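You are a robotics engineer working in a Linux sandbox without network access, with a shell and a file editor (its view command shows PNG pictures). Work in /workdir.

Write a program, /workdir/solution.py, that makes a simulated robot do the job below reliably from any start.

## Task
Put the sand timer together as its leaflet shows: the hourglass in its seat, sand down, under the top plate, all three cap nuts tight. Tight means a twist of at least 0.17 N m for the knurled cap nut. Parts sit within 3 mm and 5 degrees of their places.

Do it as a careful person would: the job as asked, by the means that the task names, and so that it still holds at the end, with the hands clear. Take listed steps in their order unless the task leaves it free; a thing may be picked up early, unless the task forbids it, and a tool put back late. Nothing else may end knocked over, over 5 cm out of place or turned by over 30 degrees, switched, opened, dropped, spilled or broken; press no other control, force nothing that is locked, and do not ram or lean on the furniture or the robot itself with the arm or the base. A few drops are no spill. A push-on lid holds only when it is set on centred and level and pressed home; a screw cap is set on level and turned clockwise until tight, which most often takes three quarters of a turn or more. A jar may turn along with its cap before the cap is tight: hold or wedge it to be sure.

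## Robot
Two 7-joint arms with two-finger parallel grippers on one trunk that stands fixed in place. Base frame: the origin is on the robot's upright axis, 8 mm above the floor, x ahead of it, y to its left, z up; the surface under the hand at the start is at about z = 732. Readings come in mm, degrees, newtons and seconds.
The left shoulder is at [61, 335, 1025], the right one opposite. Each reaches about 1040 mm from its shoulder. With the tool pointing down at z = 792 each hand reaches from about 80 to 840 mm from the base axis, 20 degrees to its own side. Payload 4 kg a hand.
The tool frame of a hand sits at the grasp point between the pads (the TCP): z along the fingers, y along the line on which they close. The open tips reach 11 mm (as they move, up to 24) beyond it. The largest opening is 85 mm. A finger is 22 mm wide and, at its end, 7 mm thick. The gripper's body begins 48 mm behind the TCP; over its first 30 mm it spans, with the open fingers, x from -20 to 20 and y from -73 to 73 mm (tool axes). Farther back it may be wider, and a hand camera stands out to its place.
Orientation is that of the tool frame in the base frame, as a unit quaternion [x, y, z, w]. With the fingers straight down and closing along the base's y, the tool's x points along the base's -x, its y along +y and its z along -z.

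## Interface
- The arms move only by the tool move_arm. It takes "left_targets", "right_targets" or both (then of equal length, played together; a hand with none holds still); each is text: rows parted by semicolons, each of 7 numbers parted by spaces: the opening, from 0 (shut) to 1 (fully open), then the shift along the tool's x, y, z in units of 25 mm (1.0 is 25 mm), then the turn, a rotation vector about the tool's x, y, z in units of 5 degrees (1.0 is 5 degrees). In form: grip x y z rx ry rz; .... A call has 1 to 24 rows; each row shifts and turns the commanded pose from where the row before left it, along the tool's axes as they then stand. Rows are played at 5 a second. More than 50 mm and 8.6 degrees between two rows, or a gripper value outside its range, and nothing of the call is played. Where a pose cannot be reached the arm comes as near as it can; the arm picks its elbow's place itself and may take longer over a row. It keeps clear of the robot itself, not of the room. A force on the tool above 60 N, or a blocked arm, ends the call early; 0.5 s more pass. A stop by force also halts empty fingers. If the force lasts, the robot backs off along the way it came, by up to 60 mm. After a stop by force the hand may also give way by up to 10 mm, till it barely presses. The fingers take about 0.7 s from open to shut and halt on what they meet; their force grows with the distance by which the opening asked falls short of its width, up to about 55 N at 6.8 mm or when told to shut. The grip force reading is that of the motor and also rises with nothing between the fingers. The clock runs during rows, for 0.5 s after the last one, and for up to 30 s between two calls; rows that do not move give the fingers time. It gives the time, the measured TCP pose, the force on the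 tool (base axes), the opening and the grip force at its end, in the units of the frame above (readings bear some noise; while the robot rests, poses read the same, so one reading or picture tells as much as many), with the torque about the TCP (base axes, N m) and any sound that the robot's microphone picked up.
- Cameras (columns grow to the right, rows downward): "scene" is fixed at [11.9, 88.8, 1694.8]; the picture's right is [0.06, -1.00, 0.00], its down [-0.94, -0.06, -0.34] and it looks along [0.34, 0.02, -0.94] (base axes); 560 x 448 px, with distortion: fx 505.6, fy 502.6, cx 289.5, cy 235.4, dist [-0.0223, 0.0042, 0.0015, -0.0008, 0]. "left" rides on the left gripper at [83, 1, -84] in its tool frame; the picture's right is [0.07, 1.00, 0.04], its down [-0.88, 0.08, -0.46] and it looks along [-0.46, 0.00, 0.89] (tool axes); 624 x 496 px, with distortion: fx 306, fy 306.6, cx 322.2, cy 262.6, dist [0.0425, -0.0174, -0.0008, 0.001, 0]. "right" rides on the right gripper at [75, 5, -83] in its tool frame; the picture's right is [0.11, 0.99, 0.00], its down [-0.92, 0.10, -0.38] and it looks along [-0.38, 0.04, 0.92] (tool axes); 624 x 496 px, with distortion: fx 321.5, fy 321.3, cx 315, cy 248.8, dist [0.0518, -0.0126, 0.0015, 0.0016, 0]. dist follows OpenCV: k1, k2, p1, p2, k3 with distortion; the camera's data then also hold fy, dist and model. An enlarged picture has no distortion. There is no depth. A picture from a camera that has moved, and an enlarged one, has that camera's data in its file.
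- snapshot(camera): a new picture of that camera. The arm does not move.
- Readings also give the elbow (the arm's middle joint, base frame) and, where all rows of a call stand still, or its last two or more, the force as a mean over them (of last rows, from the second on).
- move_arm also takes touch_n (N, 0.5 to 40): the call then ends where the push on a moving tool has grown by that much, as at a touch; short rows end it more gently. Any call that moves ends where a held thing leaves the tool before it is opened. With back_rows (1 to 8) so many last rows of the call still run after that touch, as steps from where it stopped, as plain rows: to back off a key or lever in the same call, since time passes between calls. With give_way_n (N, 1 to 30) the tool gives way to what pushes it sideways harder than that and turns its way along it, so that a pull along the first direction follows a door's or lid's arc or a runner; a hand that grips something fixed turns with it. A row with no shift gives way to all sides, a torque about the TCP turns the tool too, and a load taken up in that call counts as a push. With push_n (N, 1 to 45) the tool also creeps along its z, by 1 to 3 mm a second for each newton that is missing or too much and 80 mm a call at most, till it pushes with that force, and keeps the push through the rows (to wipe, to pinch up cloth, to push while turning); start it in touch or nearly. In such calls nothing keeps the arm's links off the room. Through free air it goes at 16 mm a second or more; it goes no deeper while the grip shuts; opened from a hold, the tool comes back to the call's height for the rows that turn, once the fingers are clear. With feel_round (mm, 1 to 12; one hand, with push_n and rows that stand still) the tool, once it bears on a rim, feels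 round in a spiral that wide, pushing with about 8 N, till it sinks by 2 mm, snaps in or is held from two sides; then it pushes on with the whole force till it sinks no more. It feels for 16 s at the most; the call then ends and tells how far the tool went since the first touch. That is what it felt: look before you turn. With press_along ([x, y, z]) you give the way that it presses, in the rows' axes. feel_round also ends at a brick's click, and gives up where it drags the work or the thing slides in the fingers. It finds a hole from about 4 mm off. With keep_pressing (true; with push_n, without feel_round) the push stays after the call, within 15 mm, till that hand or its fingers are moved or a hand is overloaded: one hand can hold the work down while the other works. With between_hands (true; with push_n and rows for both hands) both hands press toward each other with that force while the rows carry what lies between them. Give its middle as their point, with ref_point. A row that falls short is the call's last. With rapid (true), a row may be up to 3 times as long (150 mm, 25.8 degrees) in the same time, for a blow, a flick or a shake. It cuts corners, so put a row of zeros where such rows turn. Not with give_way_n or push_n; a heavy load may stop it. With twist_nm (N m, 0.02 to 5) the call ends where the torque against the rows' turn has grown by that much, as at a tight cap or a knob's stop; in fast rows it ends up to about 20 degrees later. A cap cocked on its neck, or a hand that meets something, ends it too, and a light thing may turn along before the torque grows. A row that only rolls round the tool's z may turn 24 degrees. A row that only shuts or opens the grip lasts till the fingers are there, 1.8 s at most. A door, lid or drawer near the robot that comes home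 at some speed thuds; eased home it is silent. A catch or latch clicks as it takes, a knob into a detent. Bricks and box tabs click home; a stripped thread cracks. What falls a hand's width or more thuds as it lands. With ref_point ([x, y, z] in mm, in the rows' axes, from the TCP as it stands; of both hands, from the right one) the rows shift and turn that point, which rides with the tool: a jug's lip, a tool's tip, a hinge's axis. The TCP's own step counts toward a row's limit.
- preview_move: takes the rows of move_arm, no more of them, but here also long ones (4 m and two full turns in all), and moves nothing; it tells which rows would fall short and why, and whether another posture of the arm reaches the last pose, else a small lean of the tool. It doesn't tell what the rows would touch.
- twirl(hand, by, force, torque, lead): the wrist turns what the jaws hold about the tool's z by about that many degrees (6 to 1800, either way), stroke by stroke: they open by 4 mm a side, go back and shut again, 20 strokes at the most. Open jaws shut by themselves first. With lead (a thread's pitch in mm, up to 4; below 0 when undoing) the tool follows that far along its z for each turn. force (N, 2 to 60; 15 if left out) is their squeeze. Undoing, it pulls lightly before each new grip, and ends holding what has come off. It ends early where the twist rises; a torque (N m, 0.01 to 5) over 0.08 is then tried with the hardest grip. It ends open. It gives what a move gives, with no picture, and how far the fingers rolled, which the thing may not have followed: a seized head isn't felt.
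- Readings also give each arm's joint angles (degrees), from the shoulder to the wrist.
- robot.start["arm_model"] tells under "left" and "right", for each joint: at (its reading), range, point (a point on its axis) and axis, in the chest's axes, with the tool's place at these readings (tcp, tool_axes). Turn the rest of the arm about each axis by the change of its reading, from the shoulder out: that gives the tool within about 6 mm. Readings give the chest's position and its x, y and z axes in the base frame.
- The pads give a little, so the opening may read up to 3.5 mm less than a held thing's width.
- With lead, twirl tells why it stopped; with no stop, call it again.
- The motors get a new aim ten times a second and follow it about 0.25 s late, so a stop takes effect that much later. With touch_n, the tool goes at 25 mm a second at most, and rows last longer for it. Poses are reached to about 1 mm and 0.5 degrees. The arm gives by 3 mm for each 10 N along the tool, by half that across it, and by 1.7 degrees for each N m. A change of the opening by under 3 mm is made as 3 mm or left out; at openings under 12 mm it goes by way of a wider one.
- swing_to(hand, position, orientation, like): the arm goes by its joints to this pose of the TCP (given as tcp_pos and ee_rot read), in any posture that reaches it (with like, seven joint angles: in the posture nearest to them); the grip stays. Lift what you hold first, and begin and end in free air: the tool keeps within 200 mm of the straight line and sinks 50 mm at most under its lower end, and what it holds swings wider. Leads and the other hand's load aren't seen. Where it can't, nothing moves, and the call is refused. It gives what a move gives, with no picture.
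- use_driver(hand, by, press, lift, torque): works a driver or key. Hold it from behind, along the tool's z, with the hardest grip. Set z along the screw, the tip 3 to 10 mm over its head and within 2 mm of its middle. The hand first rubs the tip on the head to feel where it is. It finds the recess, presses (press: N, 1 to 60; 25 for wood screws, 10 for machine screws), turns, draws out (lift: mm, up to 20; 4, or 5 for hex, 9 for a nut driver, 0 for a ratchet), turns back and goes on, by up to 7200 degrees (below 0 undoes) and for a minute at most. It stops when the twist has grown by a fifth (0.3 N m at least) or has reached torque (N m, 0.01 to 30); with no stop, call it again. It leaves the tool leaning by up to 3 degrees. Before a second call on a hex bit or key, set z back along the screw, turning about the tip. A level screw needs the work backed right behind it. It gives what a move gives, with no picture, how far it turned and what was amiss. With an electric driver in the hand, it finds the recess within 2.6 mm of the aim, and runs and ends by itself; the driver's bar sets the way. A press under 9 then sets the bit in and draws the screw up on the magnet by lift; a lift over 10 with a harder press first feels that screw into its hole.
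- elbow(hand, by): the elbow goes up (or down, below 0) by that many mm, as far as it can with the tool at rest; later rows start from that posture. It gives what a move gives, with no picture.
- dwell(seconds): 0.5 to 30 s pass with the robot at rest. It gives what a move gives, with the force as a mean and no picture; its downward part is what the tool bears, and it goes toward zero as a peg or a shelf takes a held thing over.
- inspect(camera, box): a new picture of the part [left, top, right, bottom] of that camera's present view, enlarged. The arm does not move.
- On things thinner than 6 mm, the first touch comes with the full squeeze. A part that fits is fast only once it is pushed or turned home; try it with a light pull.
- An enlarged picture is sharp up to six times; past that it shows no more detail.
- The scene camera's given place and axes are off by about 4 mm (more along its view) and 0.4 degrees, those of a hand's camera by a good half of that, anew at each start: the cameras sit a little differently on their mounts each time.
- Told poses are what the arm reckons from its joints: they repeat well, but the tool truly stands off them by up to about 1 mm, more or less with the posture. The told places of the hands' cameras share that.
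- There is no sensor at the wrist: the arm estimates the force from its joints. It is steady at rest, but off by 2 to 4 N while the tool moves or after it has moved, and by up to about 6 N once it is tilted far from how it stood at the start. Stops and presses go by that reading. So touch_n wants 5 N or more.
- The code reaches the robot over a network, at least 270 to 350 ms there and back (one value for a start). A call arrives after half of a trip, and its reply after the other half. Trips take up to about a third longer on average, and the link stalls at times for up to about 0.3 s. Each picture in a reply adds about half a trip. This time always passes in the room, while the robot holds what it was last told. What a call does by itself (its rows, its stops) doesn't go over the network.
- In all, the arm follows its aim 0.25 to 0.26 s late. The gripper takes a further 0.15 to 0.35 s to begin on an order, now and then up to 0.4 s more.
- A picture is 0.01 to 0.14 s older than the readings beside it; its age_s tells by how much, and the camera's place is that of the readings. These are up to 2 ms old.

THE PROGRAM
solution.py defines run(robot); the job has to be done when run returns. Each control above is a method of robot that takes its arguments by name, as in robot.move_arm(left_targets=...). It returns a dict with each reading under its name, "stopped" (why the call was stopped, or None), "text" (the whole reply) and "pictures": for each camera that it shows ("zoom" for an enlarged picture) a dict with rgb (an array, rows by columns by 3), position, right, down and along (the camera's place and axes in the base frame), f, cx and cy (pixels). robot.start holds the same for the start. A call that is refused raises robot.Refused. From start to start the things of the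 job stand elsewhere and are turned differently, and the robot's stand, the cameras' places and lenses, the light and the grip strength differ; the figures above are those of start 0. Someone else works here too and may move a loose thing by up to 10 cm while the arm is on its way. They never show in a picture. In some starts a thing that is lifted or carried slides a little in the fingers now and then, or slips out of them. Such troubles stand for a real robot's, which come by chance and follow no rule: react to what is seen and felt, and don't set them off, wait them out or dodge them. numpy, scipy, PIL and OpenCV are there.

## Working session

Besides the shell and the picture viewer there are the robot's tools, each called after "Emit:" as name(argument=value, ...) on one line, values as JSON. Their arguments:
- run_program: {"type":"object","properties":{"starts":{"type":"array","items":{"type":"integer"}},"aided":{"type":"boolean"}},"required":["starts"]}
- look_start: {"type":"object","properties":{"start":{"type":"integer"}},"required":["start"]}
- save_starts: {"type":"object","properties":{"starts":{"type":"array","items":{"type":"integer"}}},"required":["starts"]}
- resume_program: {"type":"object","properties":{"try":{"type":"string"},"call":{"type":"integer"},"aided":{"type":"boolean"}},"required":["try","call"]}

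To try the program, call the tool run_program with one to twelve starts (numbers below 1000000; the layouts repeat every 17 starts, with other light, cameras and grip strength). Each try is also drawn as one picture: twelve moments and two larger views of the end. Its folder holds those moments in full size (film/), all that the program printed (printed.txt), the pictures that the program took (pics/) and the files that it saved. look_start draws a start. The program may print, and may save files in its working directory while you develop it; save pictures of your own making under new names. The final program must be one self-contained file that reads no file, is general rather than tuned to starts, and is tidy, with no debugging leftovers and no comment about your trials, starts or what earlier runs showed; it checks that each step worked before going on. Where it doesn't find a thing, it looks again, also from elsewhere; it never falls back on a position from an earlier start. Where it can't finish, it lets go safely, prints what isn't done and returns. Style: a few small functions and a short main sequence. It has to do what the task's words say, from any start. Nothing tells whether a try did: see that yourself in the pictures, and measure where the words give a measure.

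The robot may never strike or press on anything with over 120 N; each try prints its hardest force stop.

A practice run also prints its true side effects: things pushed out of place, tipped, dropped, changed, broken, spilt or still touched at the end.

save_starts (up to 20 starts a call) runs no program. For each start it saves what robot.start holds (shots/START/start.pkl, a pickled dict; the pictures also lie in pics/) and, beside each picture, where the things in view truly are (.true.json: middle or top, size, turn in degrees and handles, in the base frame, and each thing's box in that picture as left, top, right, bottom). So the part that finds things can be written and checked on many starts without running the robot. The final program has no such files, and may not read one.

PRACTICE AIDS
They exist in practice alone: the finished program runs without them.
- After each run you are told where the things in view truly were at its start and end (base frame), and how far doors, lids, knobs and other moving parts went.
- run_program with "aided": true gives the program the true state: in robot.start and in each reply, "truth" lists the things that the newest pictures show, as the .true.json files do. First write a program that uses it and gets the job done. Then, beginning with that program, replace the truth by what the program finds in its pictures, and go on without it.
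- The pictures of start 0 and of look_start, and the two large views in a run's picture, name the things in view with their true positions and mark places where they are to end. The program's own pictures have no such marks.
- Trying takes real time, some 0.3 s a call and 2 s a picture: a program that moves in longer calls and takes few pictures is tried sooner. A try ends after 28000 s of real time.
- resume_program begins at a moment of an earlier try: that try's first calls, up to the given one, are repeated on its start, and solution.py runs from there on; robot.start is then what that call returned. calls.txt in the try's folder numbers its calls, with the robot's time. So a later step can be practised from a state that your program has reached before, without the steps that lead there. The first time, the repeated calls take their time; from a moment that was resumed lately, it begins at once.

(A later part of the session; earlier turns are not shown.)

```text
truly, parts that move: red mailer right inner wall turns from 90 (shut) to 0 (open) degrees: 0 at the start, 0 to 0 on the way, 0 at the end; red mailer right wall top turns from 90 (shut) to 0 (open) degrees: 0 at the start, 0 to 0 on the way, 0 at the end; red mailer right back ear turns from 90 (shut) to 0 (open) degrees: 0 at the start, 0 to 0 on the way, 0 at the end; red mailer right lid wing turns from 90 (shut) to 0 (open) degrees: 0 at the start, 0 to 0 on the way, 0 at the end; red mailer right outer wall turns from 90 (shut) to 0 (open) degrees: -0 at the start, -0 to -0 on the way, -0 at the end; red mailer right front ear turns from 90 (shut) to 0 (open) degrees: -0 at the start, -0 to -0 on the way, -0 at the end; red mailer front wall turns from 90 (shut) to 0 (open) degrees: 0 at the start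, 0 to 0 on the way, 0 at the end
Trouble: the right arm did not arrive: stopped in row 9 (right hand): the held thing left the tool; the commanded pose is now the measured one.
Trouble: the right arm did not arrive: stopped in row 7 (right hand): the held thing left the tool; the commanded pose is now the measured one.
Trouble: the left arm did not arrive: stopped in row 15 (left hand): the held thing left the tool; the commanded pose is now the measured one.
Trouble: the right arm did not arrive: stopped in row 2 (right hand): the held thing left the tool; the commanded pose is now the measured one.
Trouble: the cap nut was not found.
The sand timer is assembled.

start 100: the program ran to its end; ended at 1315 s after 400 calls; force stops 0; side effects: none; picture: runs/034_start100/film.png
truly, at the start (base frame, mm): sand timer frame middle [631.0, -173.0, 825.0], turned 2.0 degrees; hourglass middle [575.0, 6.0, 810.0], turned -149.0 degrees; three-armed top plate middle [722.0, 5.0, 750.0], turned -7.0 degrees; knurled cap nut middle [448.0, -139.0, 752.0], turned -96.0 degrees; knurled cap nut middle [610.0, 168.0, 752.0], turned 22.0 degrees; knurled cap nut middle [453.0, -219.0, 752.0], turned 108.0 degrees; demo reel box middle [472.0, 240.0, 767.0], turned 6.0 degrees; business card box middle [700.0, 256.0, 772.0], turned -48.0 degrees; red mailer right front ear middle [563.0, 355.0, 745.0], turned to -0.0 degrees (shut 90.0, open 0.0); yellow video lead middle [540.0, -459.0, 746.0]; yellow video plug middle [621.0, -434.0, 749.0], turned -138.0 degrees; red mailer right inner wall middle [681.0, 376.0, 745.0], turned to 0.0 degrees (shut 90.0, open 0.0); red mailer right wall top middle [654.0, 398.0, 745.0], turned to 0.0 degrees (shut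 90.0, open 0.0); red mailer right outer wall middle [626.0, 419.0, 745.0], turned to -0.0 degrees (shut 90.0, open 0.0); red mailer front wall middle [465.0, 430.0, 745.0], turned to 0.0 degrees (shut 90.0, open 0.0); yellow video plug middle [678.0, -511.0, 749.0], turned -109.0 degrees
truly, at the end (base frame, mm): sand timer frame middle [625.0, -173.0, 825.0], turned -3.0 degrees; hourglass middle [625.0, -172.0, 823.0], turned 180.0 degrees; three-armed top plate middle [626.0, -165.0, 892.0], turned -3.0 degrees; knurled cap nut middle [589.0, -191.0, 907.0], turned 14.0 degrees; knurled cap nut middle [628.0, -132.0, 907.0], turned 78.0 degrees; knurled cap nut middle [659.0, -195.0, 907.0], turned -112.0 degrees; red mailer left front ear middle [369.0, 508.0, 745.0], turned to -0.0 degrees (shut 90.0, open 0.0); red mailer left outer wall middle [417.0, 584.0, 745.0], turned to -0.0 degrees (shut 90.0, open 0.0); red mailer left wall top middle [389.0, 606.0, 745.0], turned to -0.0 degrees (shut 90.0, open 0.0); red mailer left inner wall middle [362.0, 627.0, 745.0], turned to 0.0 degrees (shut 90.0, open 0.0); red mailer front wall middle [465.0, 430.0, 745.0], turned to 0.0 degrees (shut 90.0, open 0.0); red mailer middle [521.0, 502.0, 745.0], turned -38.0 degrees; red mailer left back ear middle [479.0, 649.0, 745.0], turned to 0.0 degrees (shut 90.0, open 0.0); yellow video lead middle [540.0, -459.0, 746.0]; red mailer back wall middle [578.0, 573.0, 745.0], turned to -0.0 degrees (shut 90.0, open 0.0); white sound lead middle [564.0, -648.0, 746.0]
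truly, parts that move: red mailer right front ear turns from 90 (shut) to 0 (open) degrees: -0 at the start, -0 to -0 on the way, -0 at the end; red mailer right inner wall turns from 90 (shut) to 0 (open) degrees: 0 at the start, 0 to 0 on the way, 0 at the end; red mailer right wall top turns from 90 (shut) to 0 (open) degrees: 0 at the start, 0 to 0 on the way, 0 at the end; red mailer right outer wall turns from 90 (shut) to 0 (open) degrees: -0 at the start, -0 to -0 on the way, -0 at the end; red mailer front wall turns from 90 (shut) to 0 (open) degrees: 0 at the start, 0 to 0 on the way, 0 at the end; red mailer left front ear turns from 90 (shut) to 0 (open) degrees: -0 at the start, -0 to -0 on the way, -0 at the end; red mailer left outer wall turns from 90 (shut) to 0 (open) degrees: -0 at the start, -0 to -0 on the way, -0 at the end; red mailer back wall turns from 90 (shut) to 0 (open) degrees: -0 at the start, -0 to -0 on the way, -0 at the end
The sand timer is assembled.
```

```bash
cd /workdir; ls; ls dev; cat dev/build.sh; ls runs | tail -20; wc -l dev/p*.py
```

```text
dev
pics
runs
shots
solution.py
start0
S.py
a.png
b.png
build.sh
cam.py
catch.py
collect.py
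dbg.py
drop.py
ed.py
feels.py
flip.py
lg.sh
lib0.py
m0.png
m1.png
mont.py
off.py
p0_head.py
p1_models.py
p2_view.py
p3_vision.py
p4_arm.py
p5_bench.py
p6_handling.py
p7_steps.py
ramp.py
recheck.py
replay.py
shape.py
t1.py
t10.py
t11.py
t12.py
t13.py
t14.py
t15.py
t16.py
t17.py
t18.py
t19.py
t2.py
t20.py
t21.py
t3.py
t4.py
t5.py
t6.py
t7.py
t8.py
t9.py
truth.py
#!/bin/bash
cd /workdir && cat dev/p[0-9]*.py "$@" > solution.py && python3 -c "import ast;ast.parse(open('solution.py').read())" && wc -l solution.py
032_start63
032_start65
032_start67
032_start68
032_start69
032_start74
032_start77
032_start83
033_start71
034_start100
034_start76
034_start78
034_start80
034_start82
034_start84
034_start85
034_start86
034_start91
034_start94
034_start98
   94 dev/p0_head.py
  134 dev/p1_models.py
   52 dev/p2_view.py
  209 dev/p3_vision.py
  124 dev/p4_arm.py
  214 dev/p5_bench.py
  152 dev/p6_handling.py
  217 dev/p7_steps.py
 1196 total
```

```bash
cd /workdir; cat dev/p0*.py dev/p1*.py dev/p2*.py
```

```text
"""Assemble the sand timer: hourglass into its seat, top plate on, three cap nuts tight.

Lengths are in mm and angles in degrees. Poses are 4 x 4 matrices in the base frame.
"""
import itertools
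from dataclasses import dataclass
from functools import partial

import cv2
import numpy as np
from numpy.linalg import inv, norm
from scipy.ndimage import distance_transform_edt, gaussian_filter1d, map_coordinates, maximum_filter1d, uniform_filter1d
from scipy.spatial import KDTree
from scipy.spatial.transform import Rotation

TABLE_GUESS = 740.0    # where the search begins; the true height is measured
TIP = 23.5             # the nearly shut fingertips lie this far beyond the TCP
WRIST = 309.0          # the wrist's centre lies this far behind the TCP
FULL_OPEN = 85.0
EMPTY = 8.0            # jaws that shut farther than this hold no part
ROWS = 24              # the most that one call takes
CRUISE = 245.0         # TCP height over the table that clears the frame
CLUTTER = 100.0        # things that are not part of the job are taken to be this high
TOUCH, BUMP = 6, 10    # N: a touch that is looked for, and one that is not expected
PITCH = 0.8
ATTEMPTS = 24
PATIENCE = 9000.0      # seconds after which no new attempt is begun
TORQUES = (0.25,) * 5 + (0.22, 0.2, 0.19)   # N m, round by round: less where the pads slip, but over the 0.17 asked for
UP = np.array([0.0, 0.0, 1.0])


class Trouble(Exception):
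    """A step did not go as planned."""


# ---------------------------------------------------------------- geometry

def toward(angle):
    return np.array([np.cos(np.radians(angle)), np.sin(np.radians(angle)), 0.0])


def bearing(vector):
    return np.degrees(np.arctan2(vector[1], vector[0]))


def apart(points, place):
    """Level distance."""
    return norm((points - place)[..., :2], axis=-1)


def wrap(angle, period=360.0):
    return (angle + period / 2) % period - period / 2


def rigid(shift=(0, 0, 0), turn=(0, 0, 0)):
    pose = np.eye(4)
    pose[:3, :3] = Rotation.from_rotvec(turn, degrees=True).as_matrix()
    pose[:3, 3] = shift
    return pose


def apply(pose, points):
    return np.asarray(points, float) @ pose[:3, :3].T + pose[:3, 3]


def between(first, second):
    """Shift and turn that lead from one pose to another, in the axes of the first."""
    step = inv(first) @ second
    return step[:3, 3], Rotation.from_matrix(step[:3, :3]).as_rotvec(degrees=True)


def raised(pose, by):
    return rigid(UP * by) @ pose


def at_height(pose, z):
    return raised(pose, z - pose[2, 3])


def backed(pose, by):
    return pose @ rigid((0, 0, -by))


def hand_pose(point, heading, lean=0.0):
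    """Fingers down, camera on the side of `heading`; `lean` swings the fingers that way."""
    return rigid(point, UP * heading) @ rigid(turn=(180, 0, 0)) @ rigid(turn=(0, lean, 0))


def heading_of(pose):
    return bearing(pose[:3, 1]) + 90


def lean_of(pose):
    return np.degrees(np.arctan2(pose[2, 0], -pose[2, 2]))


# ---------------------------------------------------------------- models

def lathe(*profile, at=(0, 0)):
    """A convex solid as its level circles (x, y, z, radius), from pairs of height and radius."""
    return [(at[0], at[1], z, radius) for z, radius in profile]


def plate_arm(angle):
    corners = [out * toward(angle) + side * toward(angle + 90) for out in (18, 43) for side in (-2, 2)]
    return [circle for at in corners for circle in lathe((0, 7.5), (11.6, 7.5), (12.6, 6.5), at=at)]


def rings(circles, count):
    ring = np.array([toward(angle) for angle in np.arange(count) * 360 / count])
    return np.vstack([(x, y, z) + radius * ring for x, y, z, radius in circles])


@dataclass(eq=False)
class Kind:
    """A kind of part at scale 1, with its origin at the middle of its underside."""
    name: str
    pieces: list           # convex solids of wood, brass or sand
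    sections: tuple        # heights at which it is told from other things
    three_fold: bool       # else it is round
    width: float = 0       # between the fingers
    grasps: tuple = ()     # how far down the fingers may come
    sink: float = 0        # how far it goes down onto or into its place
    bore: tuple = ()       # the hole in its underside: its radius and the least contrast of its rim
    glass: tuple = ()      # clear solids, which matter only as obstacles

    def __post_init__(self):
        self.outlines = [rings(piece, 48) for piece in self.pieces]
        self.surface = np.vstack([rings(np.linspace(low, high, 2 + int(norm(np.subtract(high, low)) / 8)), 16)
                                  for piece in (*self.pieces, *self.glass) for low, high in zip(piece, piece[1:])])
        self.height = self.surface[:, 2].max()


POST_ANGLES = (0, 120, 240)
POSTS = [40 * toward(angle) for angle in POST_ANGLES]
SEAT, BASE_TOP, WAIST, SHOULDER, PLATE_TOP, STUD_TIP = 12.4, 17.2, 77.0, 138.7, 151.3, 159.0

FRAME = Kind("frame", [lathe((3, 53.3), (13.5, 53.3), (BASE_TOP, 49))]
             + [lathe((BASE_TOP, 4.5), (SHOULDER, 4.5), at=post) for post in POSTS]
             + [lathe((SHOULDER, 2.35), (157.3, 2.35), (STUD_TIP, 1), at=post) for post in POSTS],
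             sections=(9, 9, 60, 90, 120), three_fold=True, width=9.0)
HOURGLASS = Kind("hourglass", [lathe((118.8, 13.5), (128.7, 13.5), (130, 12.7)), lathe((0, 13.5), (11, 13.5)),
                               lathe((11, 12), (18, 18.4), (26.2, 20.7), (28.7, 21.1))],
                 sections=(25, 124), three_fold=False, width=26.2, grasps=(UP * 119.5,), sink=BASE_TOP - SEAT,
                 glass=(lathe((11, 13), (30, 22), (45, 18), (65, 4)), lathe((65, 4), (85, 18), (100, 22), (119, 13))))
PLATE = Kind("top plate", [lathe((0, 22.2), (11.6, 22.2), (12.6, 21.2))] + [plate_arm(angle) for angle in POST_ANGLES],
             sections=(6,), three_fold=True, width=19.2, grasps=tuple(post + UP * 2.5 for post in POSTS),
             sink=STUD_TIP - SHOULDER, bore=(14.5, 0.1))
NUT = Kind("cap nut", [lathe((0, 6.6), (3.1, 6.6)),
                       lathe((3, 6.6), (3.9, 10.65), (12.3, 10.65), (14.6, 8), (16, 4), (16.4, 0.1))],
           sections=(8,), three_fold=False, width=20.6, grasps=(UP * 3,), sink=3, bore=(3, 0.3))


@dataclass(eq=False)
class Part:
    kind: Kind
    local: np.ndarray       # its pose on its carrier, or in the base frame if it has none
    scale: float = 1.0
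    carrier: object = None  # the arm that holds it, or the frame that it sits on

    @property
    def pose(self):
        return self.carrier.pose @ self.local if self.carrier else self.local

    @property
    def place(self):
        return self.pose[:3, 3]

    @property
    def yaw(self):
        return bearing(self.pose[:3, 0])

    @property
    def upright(self):
        """1 if it stands, 0 if it lies on its side and -1 if it is upside down."""
        return round(self.pose[2, 2])

    @property
    def middle(self):
        return self.at(UP * self.kind.height / 2)

    @property
    def surface(self):
        return self.at(self.kind.surface)

    @property
    def foot(self):
        return np.append(self.middle[:2], self.surface[:, 2].min())

    def at(self, points):
        return apply(self.pose, self.scale * np.asarray(points))

    def hand_to(self, carrier):
        self.local = inv(carrier.pose) @ self.pose if carrier else self.pose
        self.carrier = carrier


def resting(kind, scale, place, turned):
    """A part, turned as this pose is, that rests on a place."""
    part = Part(kind, turned, scale)
    return Part(kind, rigid(place - (part.place if kind is FRAME else part.foot)) @ turned, scale)


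def standing(kind):
    return [rigid(turn=UP * yaw) for yaw in range(0, 120, 6 if kind.three_fold else 120)]


def lying(step):
    return [rigid(turn=UP * yaw) @ rigid(turn=(0, -90, 0)) for yaw in range(0, 360, step)]


def hand_boxes(opening):
    """The hand as boxes (middle, half size) in the tool frame. Its camera sees the first seven."""
    fingers = [((0, side * (opening / 2 + y), z), half) for side in (1, -1) for y, z, half in
               ((3.8, 2.5, (11, 3.8, 21)), (6.5, -3, (11, 6.5, 15)), (15, -32, (19, 15, 14)))]
    body = [((0, 0, -65), (20, 68, 20)), ((0, 0, -170), (25, 38, 95)), ((0, 0, -170), (38, 25, 95))]
    camera = [((24, 0, -103), (79, 20, 25)), ((58, 0, -155), (22, 48, 20))]
    wrist = [((0, 0, -310), (50, 50, 55))]
    return np.array(fingers + body + camera + wrist)


def clearance(poses, opening, points):
    """How near the hand comes to the points in any of these poses."""
    boxes = hand_boxes(opening)
    local = np.vstack([apply(inv(pose), points) for pose in poses])
    return norm(np.maximum(abs(local[:, None] - boxes[:, 0]) - boxes[:, 1], 0), axis=-1).min()


# ---------------------------------------------------------------- pictures

def table_colour(rgb):
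    """The table is the greenest of the large, lit surfaces."""
    pixels = rgb[::4, ::4].reshape(-1, 3)
    lit = pixels[pixels.min(1) >= 0.5 * np.percentile(pixels.min(1), 85)] + 1
    tint = lit[:, 1] / lit[:, 0]
    return np.median(lit[tint >= np.percentile(tint, 60)], 0)


class View:
    """One picture of a hand's camera, with where the camera and the hand stood."""

    def __init__(self, picture, arm):
        self.arm, self.tool, self.opening = arm, arm.pose, arm.width
        self.rgb = np.asarray(picture["rgb"], np.float32)
        self.colour = self.rgb / table_colour(self.rgb)
        self.excess = self.colour @ np.float32([1, -0.85, -0.15])
        self.warmth = self.excess / np.maximum(self.colour.sum(-1) + 0.3, 1.5)
        self.told = np.eye(4)
        self.told[:3] = np.transpose([picture[k] for k in ("right", "down", "along", "position")])
        self.focal = np.array([picture["f"], picture.get("fy", picture["f"])])
        self.centre = np.array([picture["cx"], picture["cy"]])
        self.dist = picture.get("dist", np.zeros(5))
        self.size = np.array(self.rgb.shape[1::-1])
        self.solid = np.where(self.cover([]), np.nan, np.clip((self.warmth - 0.04) / 0.05, 0, 1))

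    def project(self, points):
        local = apply(inv(self.told @ self.arm.camera_error), points)
        depth = np.maximum(local[..., 2], 0.4 * np.hypot(local[..., 0], local[..., 1]) + 1)
        x, y = local[..., 0] / depth, local[..., 1] / depth
        k1, k2, p1, p2, _ = self.dist
        r2 = np.minimum(x * x + y * y, 2.5)
        gain = 1 + k1 * r2 + k2 * r2 * r2 + 2 * (p1 * y + p2 * x)
        return np.stack([x * gain + p2 * r2, y * gain + p1 * r2], -1) * self.focal + self.centre

    def sample(self, image, pixels):
        """The image at these pixels; nan outside."""
        return map_coordinates(image, [pixels[..., 1], pixels[..., 0]], np.float32, order=1, cval=np.nan)

    def pixels_per_mm(self, point):
        return self.focal[0] / norm(point - self.told[:3, 3])

    def cover(self, parts):
        """1 where the picture shows the hand or one of these parts."""
        corners = np.array(list(itertools.product((-1, 1), repeat=3)))
        clouds = [apply(self.tool, middle + corners * (half + 1)) for middle, half in hand_boxes(self.opening)[:7]]
        clouds += [part.at(cloud) for part in parts for cloud in part.kind.outlines]
        mask = np.zeros(self.warmth.shape, np.uint8)
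        for cloud in clouds:
            cv2.fillConvexPoly(mask, cv2.convexHull(self.project(cloud).round().astype(np.int32)), 1)
        return mask
```

```bash
cd /workdir; cat dev/p3*.py dev/p4*.py
```

```text
# ---------------------------------------------------------------- measuring

def silhouette(part, view):
    """Evenly spaced model points on the outlines of a part's pieces, with their normals in the picture."""
    spacing = max(3.0, 1.2 * view.pixels_per_mm(part.place))
    points, normals = [], []
    for cloud in part.kind.outlines:
        pixels = view.project(part.at(cloud))
        hull = cv2.convexHull(pixels.astype(np.float32), returnPoints=False)[:, 0]
        hull = np.append(hull, hull[0])
        edges = np.diff(pixels[hull], axis=0)
        lengths = norm(edges, axis=1) + 1e-9
        ends = np.append(0, np.cumsum(lengths))
        marks = np.arange(0, ends[-1], spacing)
        points.append(np.transpose([np.interp(marks, ends, axis) for axis in cloud[hull].T]))
        normals.append((edges[:, ::-1] * (1, -1) / lengths[:, None])[np.searchsorted(ends, marks, "right") - 1])
    return np.vstack(points), np.vstack(normals)


def match_edges(part, view, cover, reach):
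    """Pair the free stretches of a part's outline with warm-to-plain edges within `reach` mm.

    Also tells where an edge was found, and where none could be because all is warm there.
    """
    points, normals = silhouette(part, view)
    pixels, zoom = view.project(part.at(points)), view.pixels_per_mm(part.place)
    free = sum(view.sample(cover, pixels + out * normals) for out in (2.5, 3 + 1.5 * zoom)) == 0
    points, normals, pixels = points[free], normals[free], pixels[free]
    span = max(2.5, reach * zoom)
    steps = np.arange(-span - 5, span + 5, 0.5)
    lines = pixels[:, None] + steps[:, None] * normals[:, None]
    slope = -gaussian_filter1d(view.sample(view.excess, lines), 2, order=1)
    warmth = uniform_filter1d(np.nan_to_num(view.sample(view.warmth, lines)), 5)
    inner, outer = np.roll(warmth, 6, 1), np.roll(warmth, -8, 1)
    valid = (abs(steps) <= span) & (outer < 0.065) & (inner > outer + 0.025)
    best = np.argmax(np.nan_to_num(slope) * valid * (2 - (steps / span) ** 2), 1)
    found = valid[np.arange(len(best)), best]
    hidden = ~found & (warmth[:, abs(steps - 1) < 3].min(1) > 0.065)
    return points, normals, pixels + steps[best, None] * normals, max(0.8, 0.3 * zoom), found, hidden


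def adjust(change, slack, parts, views, scene, reach):
    """Find the change, of about `slack` in size, that lays the parts' outlines on the pictures' edges.

    Tells for each point of the outline whether it then has an edge under it, and whether it is hidden.
    """
    def misfit(amount):
        change(amount * slack)
        return np.concatenate([((view.project(part.at(points)) - edges) * normals).sum(1) / tolerance
                               for part, view, points, normals, edges, tolerance, *_ in pairs])

    amount, unit = np.zeros(len(slack)), np.eye(len(slack))
    for radius in np.geomspace(reach, 1.2, 6):
        covers = [view.cover(scene) for view in views]
        pairs = [(part, view, *match_edges(part, view, cover, radius))
                 for part in parts for view, cover in zip(views, covers)]
        found, hidden = np.hstack([pair[-2:] for pair in pairs])
        error, step = misfit(amount), np.zeros(len(slack))
        slopes = np.transpose([misfit(amount + 0.001 * nudge) - error for nudge in unit]) / 0.001
        for softness in (radius, radius, radius / 2, radius / 2, 1, 1):
            weight = 0.1 * found / (1 + ((error + slopes @ step) / max(softness, 1)) ** 2)
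            step = -np.linalg.solve(slopes.T * weight @ slopes + unit, slopes.T * weight @ error + amount)
        amount += step
        error = misfit(amount)
    return found & (abs(error) < 2.5), hidden


def moved(pose, change):
    return pose @ rigid(change[:3], change[3:6])


def fit(part, views, scene, slack, reach, resize=False, excuse=0.0):
    """Refine a part's pose; `slack` is the doubt in its three shifts and three turns.

    Gives the share of its outline that lies on edges; `excuse` is the share of hidden points left out of the count.
    """
    def change(by):
        part.local, part.scale = moved(pose, by), scale + by[6]

    pose, scale = part.local, part.scale
    riders = [other for other in scene if other.carrier is part]
    on_edge, hidden = adjust(change, (*slack, 0.05 * resize), [part] + riders, views, scene, reach)
    return on_edge.sum() / max(len(on_edge) - excuse * hidden.sum(), 12)


def level_slack(part, shift):
    """The slack of a part that can only slide and turn on a level face."""
    up = abs(part.pose[2, :3]).round()
    return (*shift * (1 - up), *10 * up)


def shows_bore(part, view):
    """Whether the upper face of a part shows the rim of the hole that belongs underneath."""
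    radius, contrast = part.kind.bore
    circles = lathe(*[(part.kind.height / 2, radius + out) for out in np.arange(-1.5, 1.6, 0.2)])
    pixels = view.project(part.middle + part.scale * rings(circles, 36))
    shade = view.sample(np.log(cv2.blur(view.rgb.sum(-1), (3, 3)) + 20), pixels).reshape(-1, 36)
    return np.median(abs(shade[3:] - shade[:-3]).max(0)) > contrast


def calibrate(frame, views, sized=False):
    """Find how the cameras sit on the hands, and with it the frame's pose, and its height and size unless `sized`."""
    def change(by):
        frame.local, frame.scale = moved(pose, by), scale + by[6]
        for arm, error, part in zip(arms, errors, by[7:].reshape(-1, 6)):
            arm.camera_error = moved(error, part)

    arms = list({view.arm.side: view.arm for view in views}.values())
    pose, scale, errors = frame.local, frame.scale, [arm.camera_error for arm in arms]
    slack = (10, 10, 0 if sized else 10, 0, 0, 10, 0 if sized else 0.05) + (1.5, 1.5, 2.5, 0.2, 0.2, 0.2) * len(arms)
    adjust(change, slack, [frame], views, [frame], 5)


# ---------------------------------------------------------------- searching the table

CELL = 2.5
LEAFLET_SLOPE = 1.96
LEAFLET_FACE = [(z / LEAFLET_SLOPE, y, z) for y in range(-225, 226, 15) for z in range(0, 271, 15)]
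GRID = np.stack(np.meshgrid(np.arange(150, 950, CELL), np.arange(-500, 500, CELL), 0, indexing="ij"), -1)[:, :, 0]


def layer(views, z):
    """How surely each cell of the grid holds something warm at this height: most views have to agree."""
    seen = np.sort([view.sample(view.solid, view.project(GRID + UP * z)) for view in views], 0)
    count = np.isfinite(seen).sum(0)
    return np.nan_to_num(np.take_along_axis(seen, count[None] // 4, 0)[0]) * (count > 1)


def stencil(part, height):
    """A filter that answers to the part's section at this height with nothing warm around it."""
    inside = np.zeros((65, 65), np.float32)
    for cloud in part.kind.outlines:
        points = part.at(cloud)
        if points[:, 2].min() < height < points[:, 2].max():
            corners = ((points[:, 1::-1] / CELL + 32) * 8).round().astype(np.int32)
            cv2.fillConvexPoly(inside, cv2.convexHull(corners), 1, shift=3)
    distance = distance_transform_edt(1 - inside) * CELL
    around, inside = (distance > 2.5) & (distance < 9), cv2.blur(inside, (3, 3)) ** 3
    return inside / inside.sum() - around / around.sum()


def search(kind, turns, views, floor, scale, allowed):
    """The likeliest poses of a kind of part that rests at this height, turned in one of these ways; best first."""
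    guesses = [resting(kind, scale, UP * floor, turned) for turned in turns]
    heights = guesses[0].at(np.outer(kind.sections, UP))[:, 2]
    layers = [layer(views, z) for z in heights]
    scores = allowed * np.mean([[cv2.filter2D(cells, -1, stencil(guess, z)) for guess in guesses]
                                for cells, z in zip(layers, heights)], 0)
    for _ in range(12 if kind is NUT else 5):
        which, *cell = np.unravel_index(scores.argmax(), scores.shape)
        place = GRID[tuple(cell)]
        yield Part(kind, rigid(place) @ guesses[which].pose, scale)
        scores[:, apart(GRID, place) < 16] = 0


def off_the_posts(glass, frame):
    """In the frame only the hourglass's cap shows well. One that is too near a post for the bulb means a lean."""
    cap = glass.at(UP * HOURGLASS.height)
    post = min(frame.at(POSTS), key=lambda post: apart(post, cap))
    if apart(post, cap) < 24.5 * glass.scale:
        glass.local = rigid(cap, 12 * toward(bearing(post - cap) + 90)) @ rigid(-cap) @ glass.local
    return glass


def find(kind, views, frame, allowed):
    """A part of this kind on the allowed cells, if the views show one: on the table, propped up or in the frame."""
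    table, inside = frame.place[2], apart(GRID, frame.place) < 58 * frame.scale
    ways = [(turns, table, ~inside, 0) for turns in (standing(kind), lying(8))]
    if kind is HOURGLASS:
        ways += [(standing(kind), table + BASE_TOP * frame.scale, inside, (0, 0, 4, 0, 0, 0)),
                 (lying(8), table + 8, True, (8, 0, 0, 0, 12, 0))]
    if kind is PLATE:
        ways += [(standing(kind), table + 8, True, (0, 0, 8, 12, 12, 0))]
    best, found = 0.85, None
    for turns, floor, zone, freedom in ways:
        for trial in search(kind, turns, views, floor, frame.scale, allowed & zone):
            score = fit(trial, views, [frame, trial], np.add(level_slack(trial, 5), freedom), 6)
            if score > best and apart(GRID[allowed & zone], trial.middle).min(initial=np.inf) < CELL:
                best, found = score, off_the_posts(trial, frame) if zone is inside else trial
            if best > 0.93:
                return found
    return found


def free_room(views, table):
    """For each cell, the distance to the nearest one that does not look like bare table."""
    bare, seen = 0, 0
    for view in views:
        colour = cv2.blur(view.colour, (3, 3))
        plain = (np.ptp(colour, axis=-1) < 0.06) & (abs(colour.mean(-1) - 1) < 0.45)
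        sample = view.sample(plain + 0 * view.solid, view.project(GRID + UP * table))
        bare, seen = bare + np.nan_to_num(sample), seen + np.isfinite(sample)
    return CELL * distance_transform_edt(cv2.blur(bare / (seen + 0.5), (3, 3)) > 0.4)


def find_leaflet(room, table):
    """The middle of the leaflet's front edge, where the bare table ends, with x pointing into it."""
    offsets = GRID[:181, :181] - GRID[90, 90]
    yaws, scores = range(-30, 31, 2), []
    for yaw in yaws:
        across, along = offsets @ toward(yaw), abs(offsets @ toward(yaw + 90))
        footprint = (along < 212) * ((abs(across + 20) < 20) - 0.5 * (abs(across - 60) < 60))
        scores.append(cv2.filter2D(np.float32(room > 0), -1, footprint, borderType=cv2.BORDER_CONSTANT))
    which, *cell = np.unravel_index(np.argmax(scores), np.shape(scores))
    return rigid(GRID[tuple(cell)] + UP * table, UP * yaws[which])


# ---------------------------------------------------------------- arms

class Arm:
    """One arm with its gripper and camera."""

    def __init__(self, robot, side):
        start = robot.start
        self.robot, self.side, self.reading = robot, side, start
        self.sign = 1 if side == "left" else -1
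        self.shoulder = np.add(start["chest position"], start["arm_model"][side]["point"][1])
        self.aim, self.opening, self.grasp_lean = self.pose, FULL_OPEN, 0
        self.camera_error = np.eye(4)
        self.first_view = View(start["pictures"][side], self)
        self.mount = inv(self.pose) @ self.first_view.told

    def read(self, name):
        return self.reading[f"{self.side}_{name}"]

    @property
    def pose(self):
        return rigid(self.read("tcp_pos"), Rotation.from_quat(self.read("ee_rot")).as_rotvec(degrees=True))

    @property
    def width(self):
        return self.read("gripper_width")

    def outward(self, place):
        return bearing(place - self.shoulder)

    def stretch(self, pose):
        """From the shoulder to the wrist."""
        return apply(pose, (0, 0, -WRIST)) - self.shoulder

    def twist(self, pose):
        """Roughly how far the last joint stands from its middle."""
        return wrap(heading_of(pose) - bearing(self.stretch(pose)))

    def likes(self, pose, twist=125):
        stretch = self.stretch(pose)
        return norm(stretch[:2]) > 275 and norm(stretch) < 712 and abs(self.twist(pose)) <= twist

    def path(self, poses, step, turn=8.2):
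        """Short steps along straight legs through the poses, turning the way that the wrist allows."""
        path, joint = [self.aim], -self.sign * self.read("joint angles")[6]
        twist = joint + wrap(self.twist(self.aim) - joint)
        for begin, goal in zip((self.aim, *poses), poses):
            spin = wrap(heading_of(goal) - heading_of(begin))
            twist += spin - wrap(bearing(self.stretch(goal)) - bearing(self.stretch(begin)))
            if abs(spin) > 5:
                spin, twist = spin + wrap(twist) - twist, wrap(twist)
            shift, tilt = goal[:3, 3] - begin[:3, 3], between(rigid(turn=UP * spin) @ begin, goal)[1]
            count = int(max(norm(shift) / step, np.hypot(spin, norm(tilt)) / turn)) + 1
            for share in np.arange(1, count + 1) / count:
                path.append(rigid(turn=UP * spin * share) @ begin @ rigid(turn=tilt * share))
                path[-1][:3, 3] = begin[:3, 3] + shift * share
        return path

    def targets(self, path):
        steps = [between(first, second) for first, second in zip(path, path[1:])]
        rows = [(self.opening / FULL_OPEN, *shift / 25, *turn / 5) for shift, turn in steps]
        return {f"{self.side}_targets": "; ".join(" ".join(f"{value:.5f}" for value in row) for row in rows)}

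    def reaches(self, *poses):
        path = self.path(poses, 35)
        path = [path[round(index)] for index in np.linspace(0, len(path) - 1, min(len(path), ROWS + 1))]
        return "short" not in self.robot.preview_move(**self.targets(path))["text"]

    def swing(self, pose, posture):
        position, quaternion = pose[:3, 3].tolist(), Rotation.from_matrix(pose[:3, :3]).as_quat().tolist()
        self.reading = self.robot.swing_to(hand=self.side, position=position, orientation=quaternion, like=posture)
        self.aim = self.pose if self.reading["stopped"] else pose

    def move(self, *poses, step=35.0, touch=None):
        """Go through the poses. With `touch` (N), stop at a touch and tell whether there was one."""
        path, options = self.path(poses, step), {"touch_n": touch} if touch else {}
        for first in range(0, len(path) - 1, ROWS):
            self.reading = self.robot.move_arm(**self.targets(path[first:first + ROWS + 1]), **options)
            why = self.reading["stopped"]
            if why or "out of reach" in self.reading["text"]:
                self.aim = self.pose
                if touch and why and "as was asked" in why:
                    return True
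                raise Trouble(f"the {self.side} arm did not arrive: {why or 'out of reach'}")
        self.aim = poses[-1]
        return False

    def guarded(self, *poses, step, touch=BUMP):
        if self.move(*poses, step=step, touch=touch):
            raise Trouble(f"the {self.side} hand met something on its way")

    def creep(self, *poses):
        """Go slowly through the poses, each leg making up for the error that the last one left."""
        for pose in poses:
            aim = pose @ inv(self.pose) @ self.aim
            self.guarded(backed(aim, 5), backed(aim, 2.5), aim, step=5)

    def feel(self, depth):
        """Go straight down until something is touched. Tells whether it was."""
        return self.move(raised(self.aim, -depth), step=max(1.5, depth / (ROWS - 1)), touch=TOUCH)

    def screw(self, angle, torque):
        """Turn what lies between the jaws clockwise. Tells whether it came tight."""
        self.reading = self.robot.twirl(hand=self.side, by=angle, force=20, torque=torque, lead=PITCH)
        self.aim, self.opening = self.pose, self.width
        return "rose to the torque asked" in self.reading["text"]

    def jaws(self, opening):
        self.opening = opening
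        self.move(*[self.aim] * 3)

    def snapshot(self):
        return View(self.robot.snapshot(camera=self.side)["pictures"][self.side], self)

    def close_up(self, points):
        """An enlarged picture that takes in the points."""
        lens = self.first_view
        pixels = lens.project(apply(lens.tool @ inv(self.pose), points))
        low, high = (np.clip(v, 0, lens.size) for v in (pixels.min(0), pixels.max(0)))
        half = lens.size / 2 * np.clip(np.max((high - low + 36) / lens.size), 1 / 6, 0.98)
        middle = np.clip((low + high) / 2, half, lens.size - half)
        box = [int(round(v)) for v in (*(middle - half), *(middle + half))]
        return View(self.robot.inspect(camera=self.side, box=box)["pictures"]["zoom"], self)
```

```bash
cd /workdir; cat dev/p5*.py dev/p6*.py
```

```text
# ---------------------------------------------------------------- the bench

STATIONS = (((360, 320, 90), (340, 120, 75), (560, 120, 75), (580, 320, 90)),
            ((470, 440, 90), (300, 200, 40), (450, 10, 20), (610, 220, 20)))


class Bench:
    """What is known of the arms, the parts and their surroundings."""

    def __init__(self, robot):
        self.robot, self.arms = robot, [Arm(robot, "left"), Arm(robot, "right")]
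        self.worker, self.helper = self.arms
        self.parts = [Part(kind, rigid(UP * TABLE_GUESS)) for kind in (FRAME, HOURGLASS, PLATE, NUT, NUT, NUT)]
        self.frame, self.hourglass, self.plate, *self.nuts = self.parts
        self.views = self.leaflet = self.room = self.clutter = None
        self.measured, self.finished, self.missing = False, [], []

    @property
    def table(self):
        return self.frame.place[2]

    def load(self, arm):
        return next((part for part in self.parts if part.carrier is arm), None)

    def obstacles(self, but=None):
        parts = [part.surface for part in self.parts if part not in (but, *self.missing)]
        return np.vstack([apply(self.leaflet, LEAFLET_FACE), self.clutter, *parts])

    def above(self, pose):
        return at_height(pose, max(pose[2, 3], self.table + CRUISE))

    def approach(self, pose):
        """The way down to a pose, ending along its fingers."""
        return [at_height(backed(pose, 90), self.table + CRUISE), backed(pose, 80), backed(pose, 40), pose]


def lowest_pass(bench, arm, pose):
    """How low the hand can carry its load over the place of this pose."""
    load = bench.load(arm)
    points = bench.obstacles(but=load)
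    points = points[np.argsort(apart(points, pose[:3, 3]))[:2500]]
    tree = KDTree(points)
    for z in bench.table + np.arange(CRUISE, 60, -15):
        lower = at_height(pose, z - 15)
        body = apply(lower @ load.local, load.scale * load.kind.surface[::3])
        if min(tree.query(body)[0].min(), body[:, 2].min() - bench.table, clearance([lower], arm.width, points)) < 25:
            break
    return z


def glass_route(bench, arm, goal):
    """The hourglass keeps off the frame, except to pass between two posts."""
    glass, frame = bench.hourglass, bench.frame
    start, end = (apply(pose @ glass.local, UP * glass.scale * HOURGLASS.height) for pose in (arm.aim, goal))
    first, last = (bearing(point - frame.place) for point in (start, end))
    points, radius, top = [start], 85 * frame.scale, bench.table + 180 * frame.scale
    if apart(start, frame.place) < 35:
        points, first = [frame.place], last - wrap(last - frame.yaw - 60, 120)
    elif apart(end, frame.place) < 35:
        last = first - wrap(first - frame.yaw - 60, 120)
    if min(apart(np.linspace(start, end), frame.place)) < radius:
        points += [frame.place + radius * toward(first + turn) for turn in np.linspace(0, wrap(last - first), 7)]
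    return [raised(arm.aim, top - start[2])] + [rigid((*point[:2], top) - end) @ goal for point in (*points, end)]


def route(bench, arm, goal):
    """The way to over a pose. A load is carried no higher than the things under it require."""
    load = bench.load(arm)
    if not load:
        return [bench.above(arm.aim), bench.above(goal)]
    if load.kind is HOURGLASS and (goal @ load.local)[2, 2] > 0.5:
        return glass_route(bench, arm, goal)
    path = arm.path([at_height(goal, arm.aim[2, 3])], 27, 16)
    heights = maximum_filter1d([lowest_pass(bench, arm, pose) for pose in path], 3)
    return [at_height(pose, z) for pose, z in zip(path, heights)]


def travel(bench, arm, goal):
    """Go to over a pose; with a load more slowly, and with care where the way leads down."""
    way = route(bench, arm, goal)
    if bench.load(arm):
        descends = np.diff([pose[2, 3] for pose in (arm.aim, *way)]).min() < -10
        arm.guarded(*way, step=14, touch=1.5 * BUMP if descends else None)
    else:
        arm.move(*way)


def park(bench, arm):
    """Bring an arm aside and into its easiest posture."""
    place = hand_pose((380, arm.sign * 520, TABLE_GUESS + 340), arm.sign * 60)
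    if not np.allclose(arm.aim, place):
        arm.move(bench.above(arm.aim))
        arm.move(place if arm.reaches(place) else raised(arm.aim, 40))
        arm.swing(place, [-25, 8, 5, 91, 0, 80, -30])


def make_way(bench, arm):
    park(bench, next(other for other in bench.arms if other is not arm))


def locate(bench, arm, part, slack=None, reach=6):
    """Take a close look at a part and correct its pose."""
    before, view = part.local, arm.close_up(part.surface)
    if fit(part, [view], bench.parts, slack or level_slack(part, 4), reach, excuse=0.7) < 0.6:
        part.local = before
        raise Trouble(f"the {part.kind.name} is not where it was expected")
    return view


def free_spots(bench, arm, pose, near, turns=(0,), suits=lambda goal: True):
    """A hand's pose, brought from over the origin to roomy, bare spots that the worker can reach; best first."""
    places, obstacles = GRID[::8, ::8].reshape(-1, 3) + UP * bench.table, bench.obstacles(but=bench.load(arm))
    room = np.minimum(bench.room[::8, ::8].ravel(), apart(places, bench.frame.place) - 90)
    score = np.minimum(room, 80) - apart(places, near) / 20
    usable = (room > 30) & (abs(apart(places, bench.worker.shoulder) - 470) < 140)
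    for place, turn in itertools.product(places[usable][np.argsort(-score[usable])], turns):
        way = bench.approach(rigid(place, UP * (arm.outward(place) - arm.sign * turn)) @ pose)
        roomy = all(map(arm.likes, way)) and clearance(way, 45, obstacles) > 10
        if roomy and suits(way[-1]) and arm.reaches(*route(bench, arm, way[-1]), *way[1:]):
            yield way[-1]


def find_frame(bench):
    """Tells whether the survey's views show the frame."""
    frame, views, known = bench.frame, bench.views, bench.measured
    for trial in search(FRAME, standing(FRAME), views, bench.table, frame.scale, True):
        riders = [Part(part.kind, part.local, part.scale, trial) for part in bench.finished if part.kind is not NUT]
        if fit(trial, views, [trial, *riders], (10, 10, 0 if known else 10, 0, 0, 10), 10, resize=not known) > 0.6:
            frame.local = rigid(trial.place, UP * (frame.yaw + wrap(trial.yaw - frame.yaw, 120)))
            frame.scale = trial.scale
            if not known:
                calibrate(frame, views)
            return True
    return False


def find_parts(bench):
    """Find the leaflet, the loose parts and the things around them in the survey's views."""
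    views, frame = bench.views, bench.frame
    bench.room, bench.missing = free_room(views, bench.table), []
    bench.leaflet = find_leaflet(bench.room, bench.table)
    depth, along, _ = np.moveaxis(apply(inv(bench.leaflet), GRID), -1, 0)
    beside = abs(along) > 215
    allowed, unknown = beside | (depth < 0), beside & (bench.room == 0) & (apart(GRID, frame.place) > 85)
    loose = [part for part in bench.parts[1:] if part not in bench.finished]
    for part in sorted(loose, key=lambda part: part.carrier is frame):
        found = find(part.kind, views, frame, allowed)
        if found:
            part.local, part.scale, part.carrier = found.local, found.scale, None
            allowed &= KDTree(part.surface[:, :2]).query(GRID[..., :2], distance_upper_bound=8)[0] > 8
            unknown &= apart(GRID, part.middle) > 85
        elif part.carrier is not frame:
            bench.missing.append(part)
    if norm(bench.hourglass.place - frame.at(UP * SEAT)) < 3:
        bench.hourglass.local, bench.hourglass.carrier = rigid(UP * SEAT * frame.scale), frame
    bench.clutter = GRID[::8, ::8][unknown[::8, ::8]] + UP * (bench.table + CLUTTER)


def survey(bench):
    """Look over the table with both hands; where something is missing, from more places."""
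    bench.views = []
    for stations in STATIONS:
        for arm in bench.arms:
            make_way(bench, arm)
            arm.opening = FULL_OPEN
            for x, y, heading in stations:
                travel(bench, arm, hand_pose((x, arm.sign * y, TABLE_GUESS + 335), arm.sign * heading))
                bench.views.append(arm.snapshot())
        if find_frame(bench):
            find_parts(bench)
            if not bench.missing or stations is STATIONS[-1]:
                return
    raise Trouble("the frame was not found")


def touch_height(bench, arm, pose):
    """How high the shut fingertips stand when they touch what lies at about this pose; the lower of two tries."""
    arm.opening, heights = 0, []
    travel(bench, arm, pose)
    for _ in range(2):
        arm.creep(raised(pose, 16))
        if not arm.feel(34):
            raise Trouble(f"the {arm.side} hand felt nothing under it")
        heights.append(arm.pose[2, 3] - TIP)
        arm.move(raised(pose, 25))
    return min(heights)


def measure(bench):
    """Let the nearer hand look at the frame from all round and feel the heights of a stud and of the table."""
    frame = bench.frame
    bench.worker, bench.helper = sorted(bench.arms, key=lambda arm: apart(arm.shoulder, frame.place))
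    arm, views = bench.worker, []
    outward = arm.outward(frame.place)
    make_way(bench, arm)
    for turn, height in ((115, 150), (0, 150), (-120, 150), (-120, 55), (0, 55), (115, 55)):
        heading = outward + arm.sign * turn
        aside = 25 * toward(heading if height < 100 else outward)
        arm.move(hand_pose(frame.at(UP * STUD_TIP) + UP * height - aside, heading))
        views.append(locate(bench, arm, frame))
    calibrate(frame, views)
    stud = frame.at(POSTS[0] + UP * STUD_TIP) + 3.5 * toward(outward + 90)
    top = touch_height(bench, arm, hand_pose(stud + UP * TIP, outward))
    spot = next(free_spots(bench, arm, hand_pose(UP * TIP, 0), frame.place), None)
    if spot is None:
        raise Trouble("there is no free spot on the table")
    table = touch_height(bench, arm, spot)
    scale = (top - table) / STUD_TIP
    if abs(scale - frame.scale) > 0.025:
        raise Trouble("touch and sight do not agree on the frame's size")
    frame.local, frame.scale = at_height(frame.pose, table), scale
    calibrate(frame, views + [view for view in bench.views if view.arm is bench.helper], sized=True)
    bench.measured = True
    find_parts(bench)


# ---------------------------------------------------------------- handling

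LEANS = (0, 15, -15, 30, 45)
QUARTER_TURN = {60: -30, -30: 60}   # taken at one lean and set down at the other, a part comes to lie on its next face
FOOT_GRASP = UP * -11.5             # lays the pads on the hourglass's lower cap


def examine(bench, part):
    """See on which face a loose part lies: from straight above if it has a bore, else at a slant."""
    if part in bench.missing:
        raise Trouble(f"the {part.kind.name} was not found")
    arm = bench.worker if apart(part.middle, bench.worker.shoulder) < 740 else bench.helper
    heading = arm.outward(part.middle)
    distance = np.clip(apart(part.middle, arm.shoulder) + (-60 if part.kind.bore else 15), 280, 640)
    make_way(bench, arm)
    arm.opening = FULL_OPEN
    travel(bench, arm, at_height(hand_pose(arm.shoulder + distance * toward(heading), heading), bench.table))
    view, others = arm.close_up(part.surface), [other for other in bench.parts if other not in (part, *bench.missing)]
    trials = [resting(part.kind, part.scale, part.foot, turned) for turned in (part.pose, np.eye(4), *lying(30))]
    scores = [fit(trial, [view], [trial, *others], level_slack(trial, 4), 6) for trial in trials]
    if max(scores) < 0.75:
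        raise Trouble(f"the {part.kind.name} is not where it was expected")
    part.local = next(trial.pose for trial, score in zip(trials, scores) if score > max(scores) - 0.03)
    if part.kind.bore and part.upright == (1 if shows_bore(part, view) else -1):
        part.local = resting(part.kind, part.scale, part.foot, part.pose @ rigid(turn=(180, 0, 0))).pose


def grasp_pose(bench, part, point, heading, lean):
    """The fingertips go as deep as they can while their corners stay above `point` and clear of the table."""
    def corner(angle):
        return 5 * np.cos(angle) + 11 * abs(np.sin(angle))

    axis = part.pose[:3, 2]
    slant = np.arccos(np.clip(-axis @ hand_pose(point, heading, lean)[:3, 2], 0, 1))
    pads = part.at(point) + axis * corner(slant)
    pads[2] = max(pads[2], bench.table + 2.5 + corner(np.radians(lean)))
    return backed(hand_pose(pads, heading, lean), TIP - 5)


def grasps(part):
    """Ways to take a part as (rank, point, heading, lean). For a tipped part, those that turn it up come first."""
    if not part.upright:
        grips = [(part.kind.grasps[0], bearing(part.pose[:3, 2]) + turn) for turn in (0, 180)]
    elif part.kind.three_fold:
        grips = [(point, bearing(part.place - part.at(point))) for point in part.kind.grasps]
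    else:
        grips = [(part.kind.grasps[0], heading) for heading in range(0, 360, 15)]
    for point, heading in grips:
        top_ahead = round(toward(heading) @ part.pose[:3, 2])
        turning = () if part.upright == 1 else (-30 if top_ahead == 1 else 60,)
        for rank, lean in enumerate(turning + LEANS):
            from_the_foot = part.kind is HOURGLASS and lean * top_ahead > 0
            yield rank, FOOT_GRASP if from_the_foot else point, heading, lean


def clear_grasps(bench, part, obstacles):
    """Arms with their ways to a part, best first: the worker from straight above, wherever that is clear."""
    options = []
    for rank, *grasp in grasps(part):
        way = bench.approach(grasp_pose(bench, part, *grasp))
        arms = [arm for arm in bench.arms if all(arm.likes(pose, 145) for pose in way)]
        room = clearance(way, part.kind.width * part.scale + 18, obstacles) if arms else 0
        for arm in arms if room > 2 else ():
            ease = min(room, 30) - abs(arm.twist(way[-1])) / 40
            options.append(((-min(room, 9), rank, arm is bench.helper, -ease), arm, way))
    return [option[1:] for option in sorted(options, key=lambda option: option[0])]


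def plan_grasp(bench, part):
    for arm, way in clear_grasps(bench, part, bench.obstacles(but=part)):
        make_way(bench, arm)
        if arm.reaches(*way):
            return arm, way[-1]
    raise Trouble(f"there is no clear way to the {part.kind.name}")


def check_width(arm, kind, scale):
    if abs(arm.width - kind.width * scale) > 2.5:
        raise Trouble(f"the {arm.side} hand has no proper hold of the {kind.name}")


def check_hold(bench, arm, part):
    """See how the part lies in the fingers."""
    check_width(arm, part.kind, part.scale)
    slack = {HOURGLASS: (2, 1, 0.5, 1, 3, 0), PLATE: (2, 1, 0.5, 0.5, 1, 1), NUT: (2, 1, 0, 0, 0, 0)}
    locate(bench, arm, part, slack[part.kind], reach=4)


def pick(bench, arm, part, pose):
    """Take a part, looking at it once more from close by, and lift it a little."""
    turn = (heading_of(pose) + 180 - part.yaw) * part.upright
    part.local = part.pose @ rigid(turn=UP * (turn - wrap(turn, 120) * part.kind.three_fold))
    grip = inv(part.pose) @ pose
    arm.opening = part.kind.width * part.scale + 18
    travel(bench, arm, bench.approach(pose)[0])
    arm.creep(*bench.approach(pose)[1:3])
    locate(bench, arm, part)
    arm.creep(*[backed(part.pose @ grip, gap) for gap in (20, 6, 0)])
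    arm.jaws(0)
    check_width(arm, part.kind, part.scale)
    part.hand_to(arm)
    arm.grasp_lean = round(lean_of(pose))
    arm.move(raised(arm.aim, 8), backed(raised(arm.aim, 8), 42), step=10)
    check_width(arm, part.kind, part.scale)


def let_go(bench, arm):
    """Lower a load until it rests on something, open a little and leave along the fingers, or else upward."""
    part = bench.load(arm)
    if part:
        if arm.width > EMPTY:
            arm.feel(part.foot[2] - bench.table + 18)
        part.hand_to(None)
    arm.jaws(min(arm.width + 11, FULL_OPEN))
    distance = np.clip(bench.table + CRUISE - arm.pose[2, 3], 0, 80)
    away = backed(arm.aim, distance)
    arm.move(away if arm.reaches(away) else raised(arm.aim, distance), step=8)


def set_down(bench, arm):
    """Put a held part on a free spot, or else straight down; a part taken for it gets its quarter turn."""
    def leaves_room_to_turn(goal):
        ways = clear_grasps(bench, Part(part.kind, goal @ part.local, part.scale), bench.obstacles(but=part))
        return any(round(lean_of(way[-1])) in QUARTER_TURN for _, way in ways[:1])

    part, lean = bench.load(arm), arm.grasp_lean
    laid = resting(part.kind, part.scale, 0, (hand_pose(UP, 0, QUARTER_TURN.get(lean, lean)) @ part.local).round())
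    turns = (0, 60, -60) if laid.upright == 1 and abs(lean) < 30 else (70, -70, 40, -40)
    spots = partial(free_spots, bench, arm, laid.pose @ inv(part.local), part.middle, turns)
    goals = itertools.chain(spots(suits=leaves_room_to_turn) if laid.upright < 1 else (), spots())
    goal = next(goals, raised(arm.aim, bench.table - part.foot[2]))
    bench.room[apart(GRID, goal[:3, 3]) < 50] = 0
    travel(bench, arm, goal)
    arm.creep(raised(goal, 20))
    rest = goal @ part.local
    let_go(bench, arm)
    part.local = rest


def fetch(bench, part):
    """Get a part upright into the worker's upright hand, first moving it nearer or turning it up if need be."""
    for _ in range(6):
        examine(bench, part)
        level = part.pose[2, 2] > 0.998 and part.foot[2] < bench.table + 6
        arm, pose = plan_grasp(bench, part)
        pick(bench, arm, part, pose)
        if level and arm is bench.worker and arm.grasp_lean == 0:
            return
        set_down(bench, arm)
    raise Trouble(f"the {part.kind.name} could not be taken upright")
```

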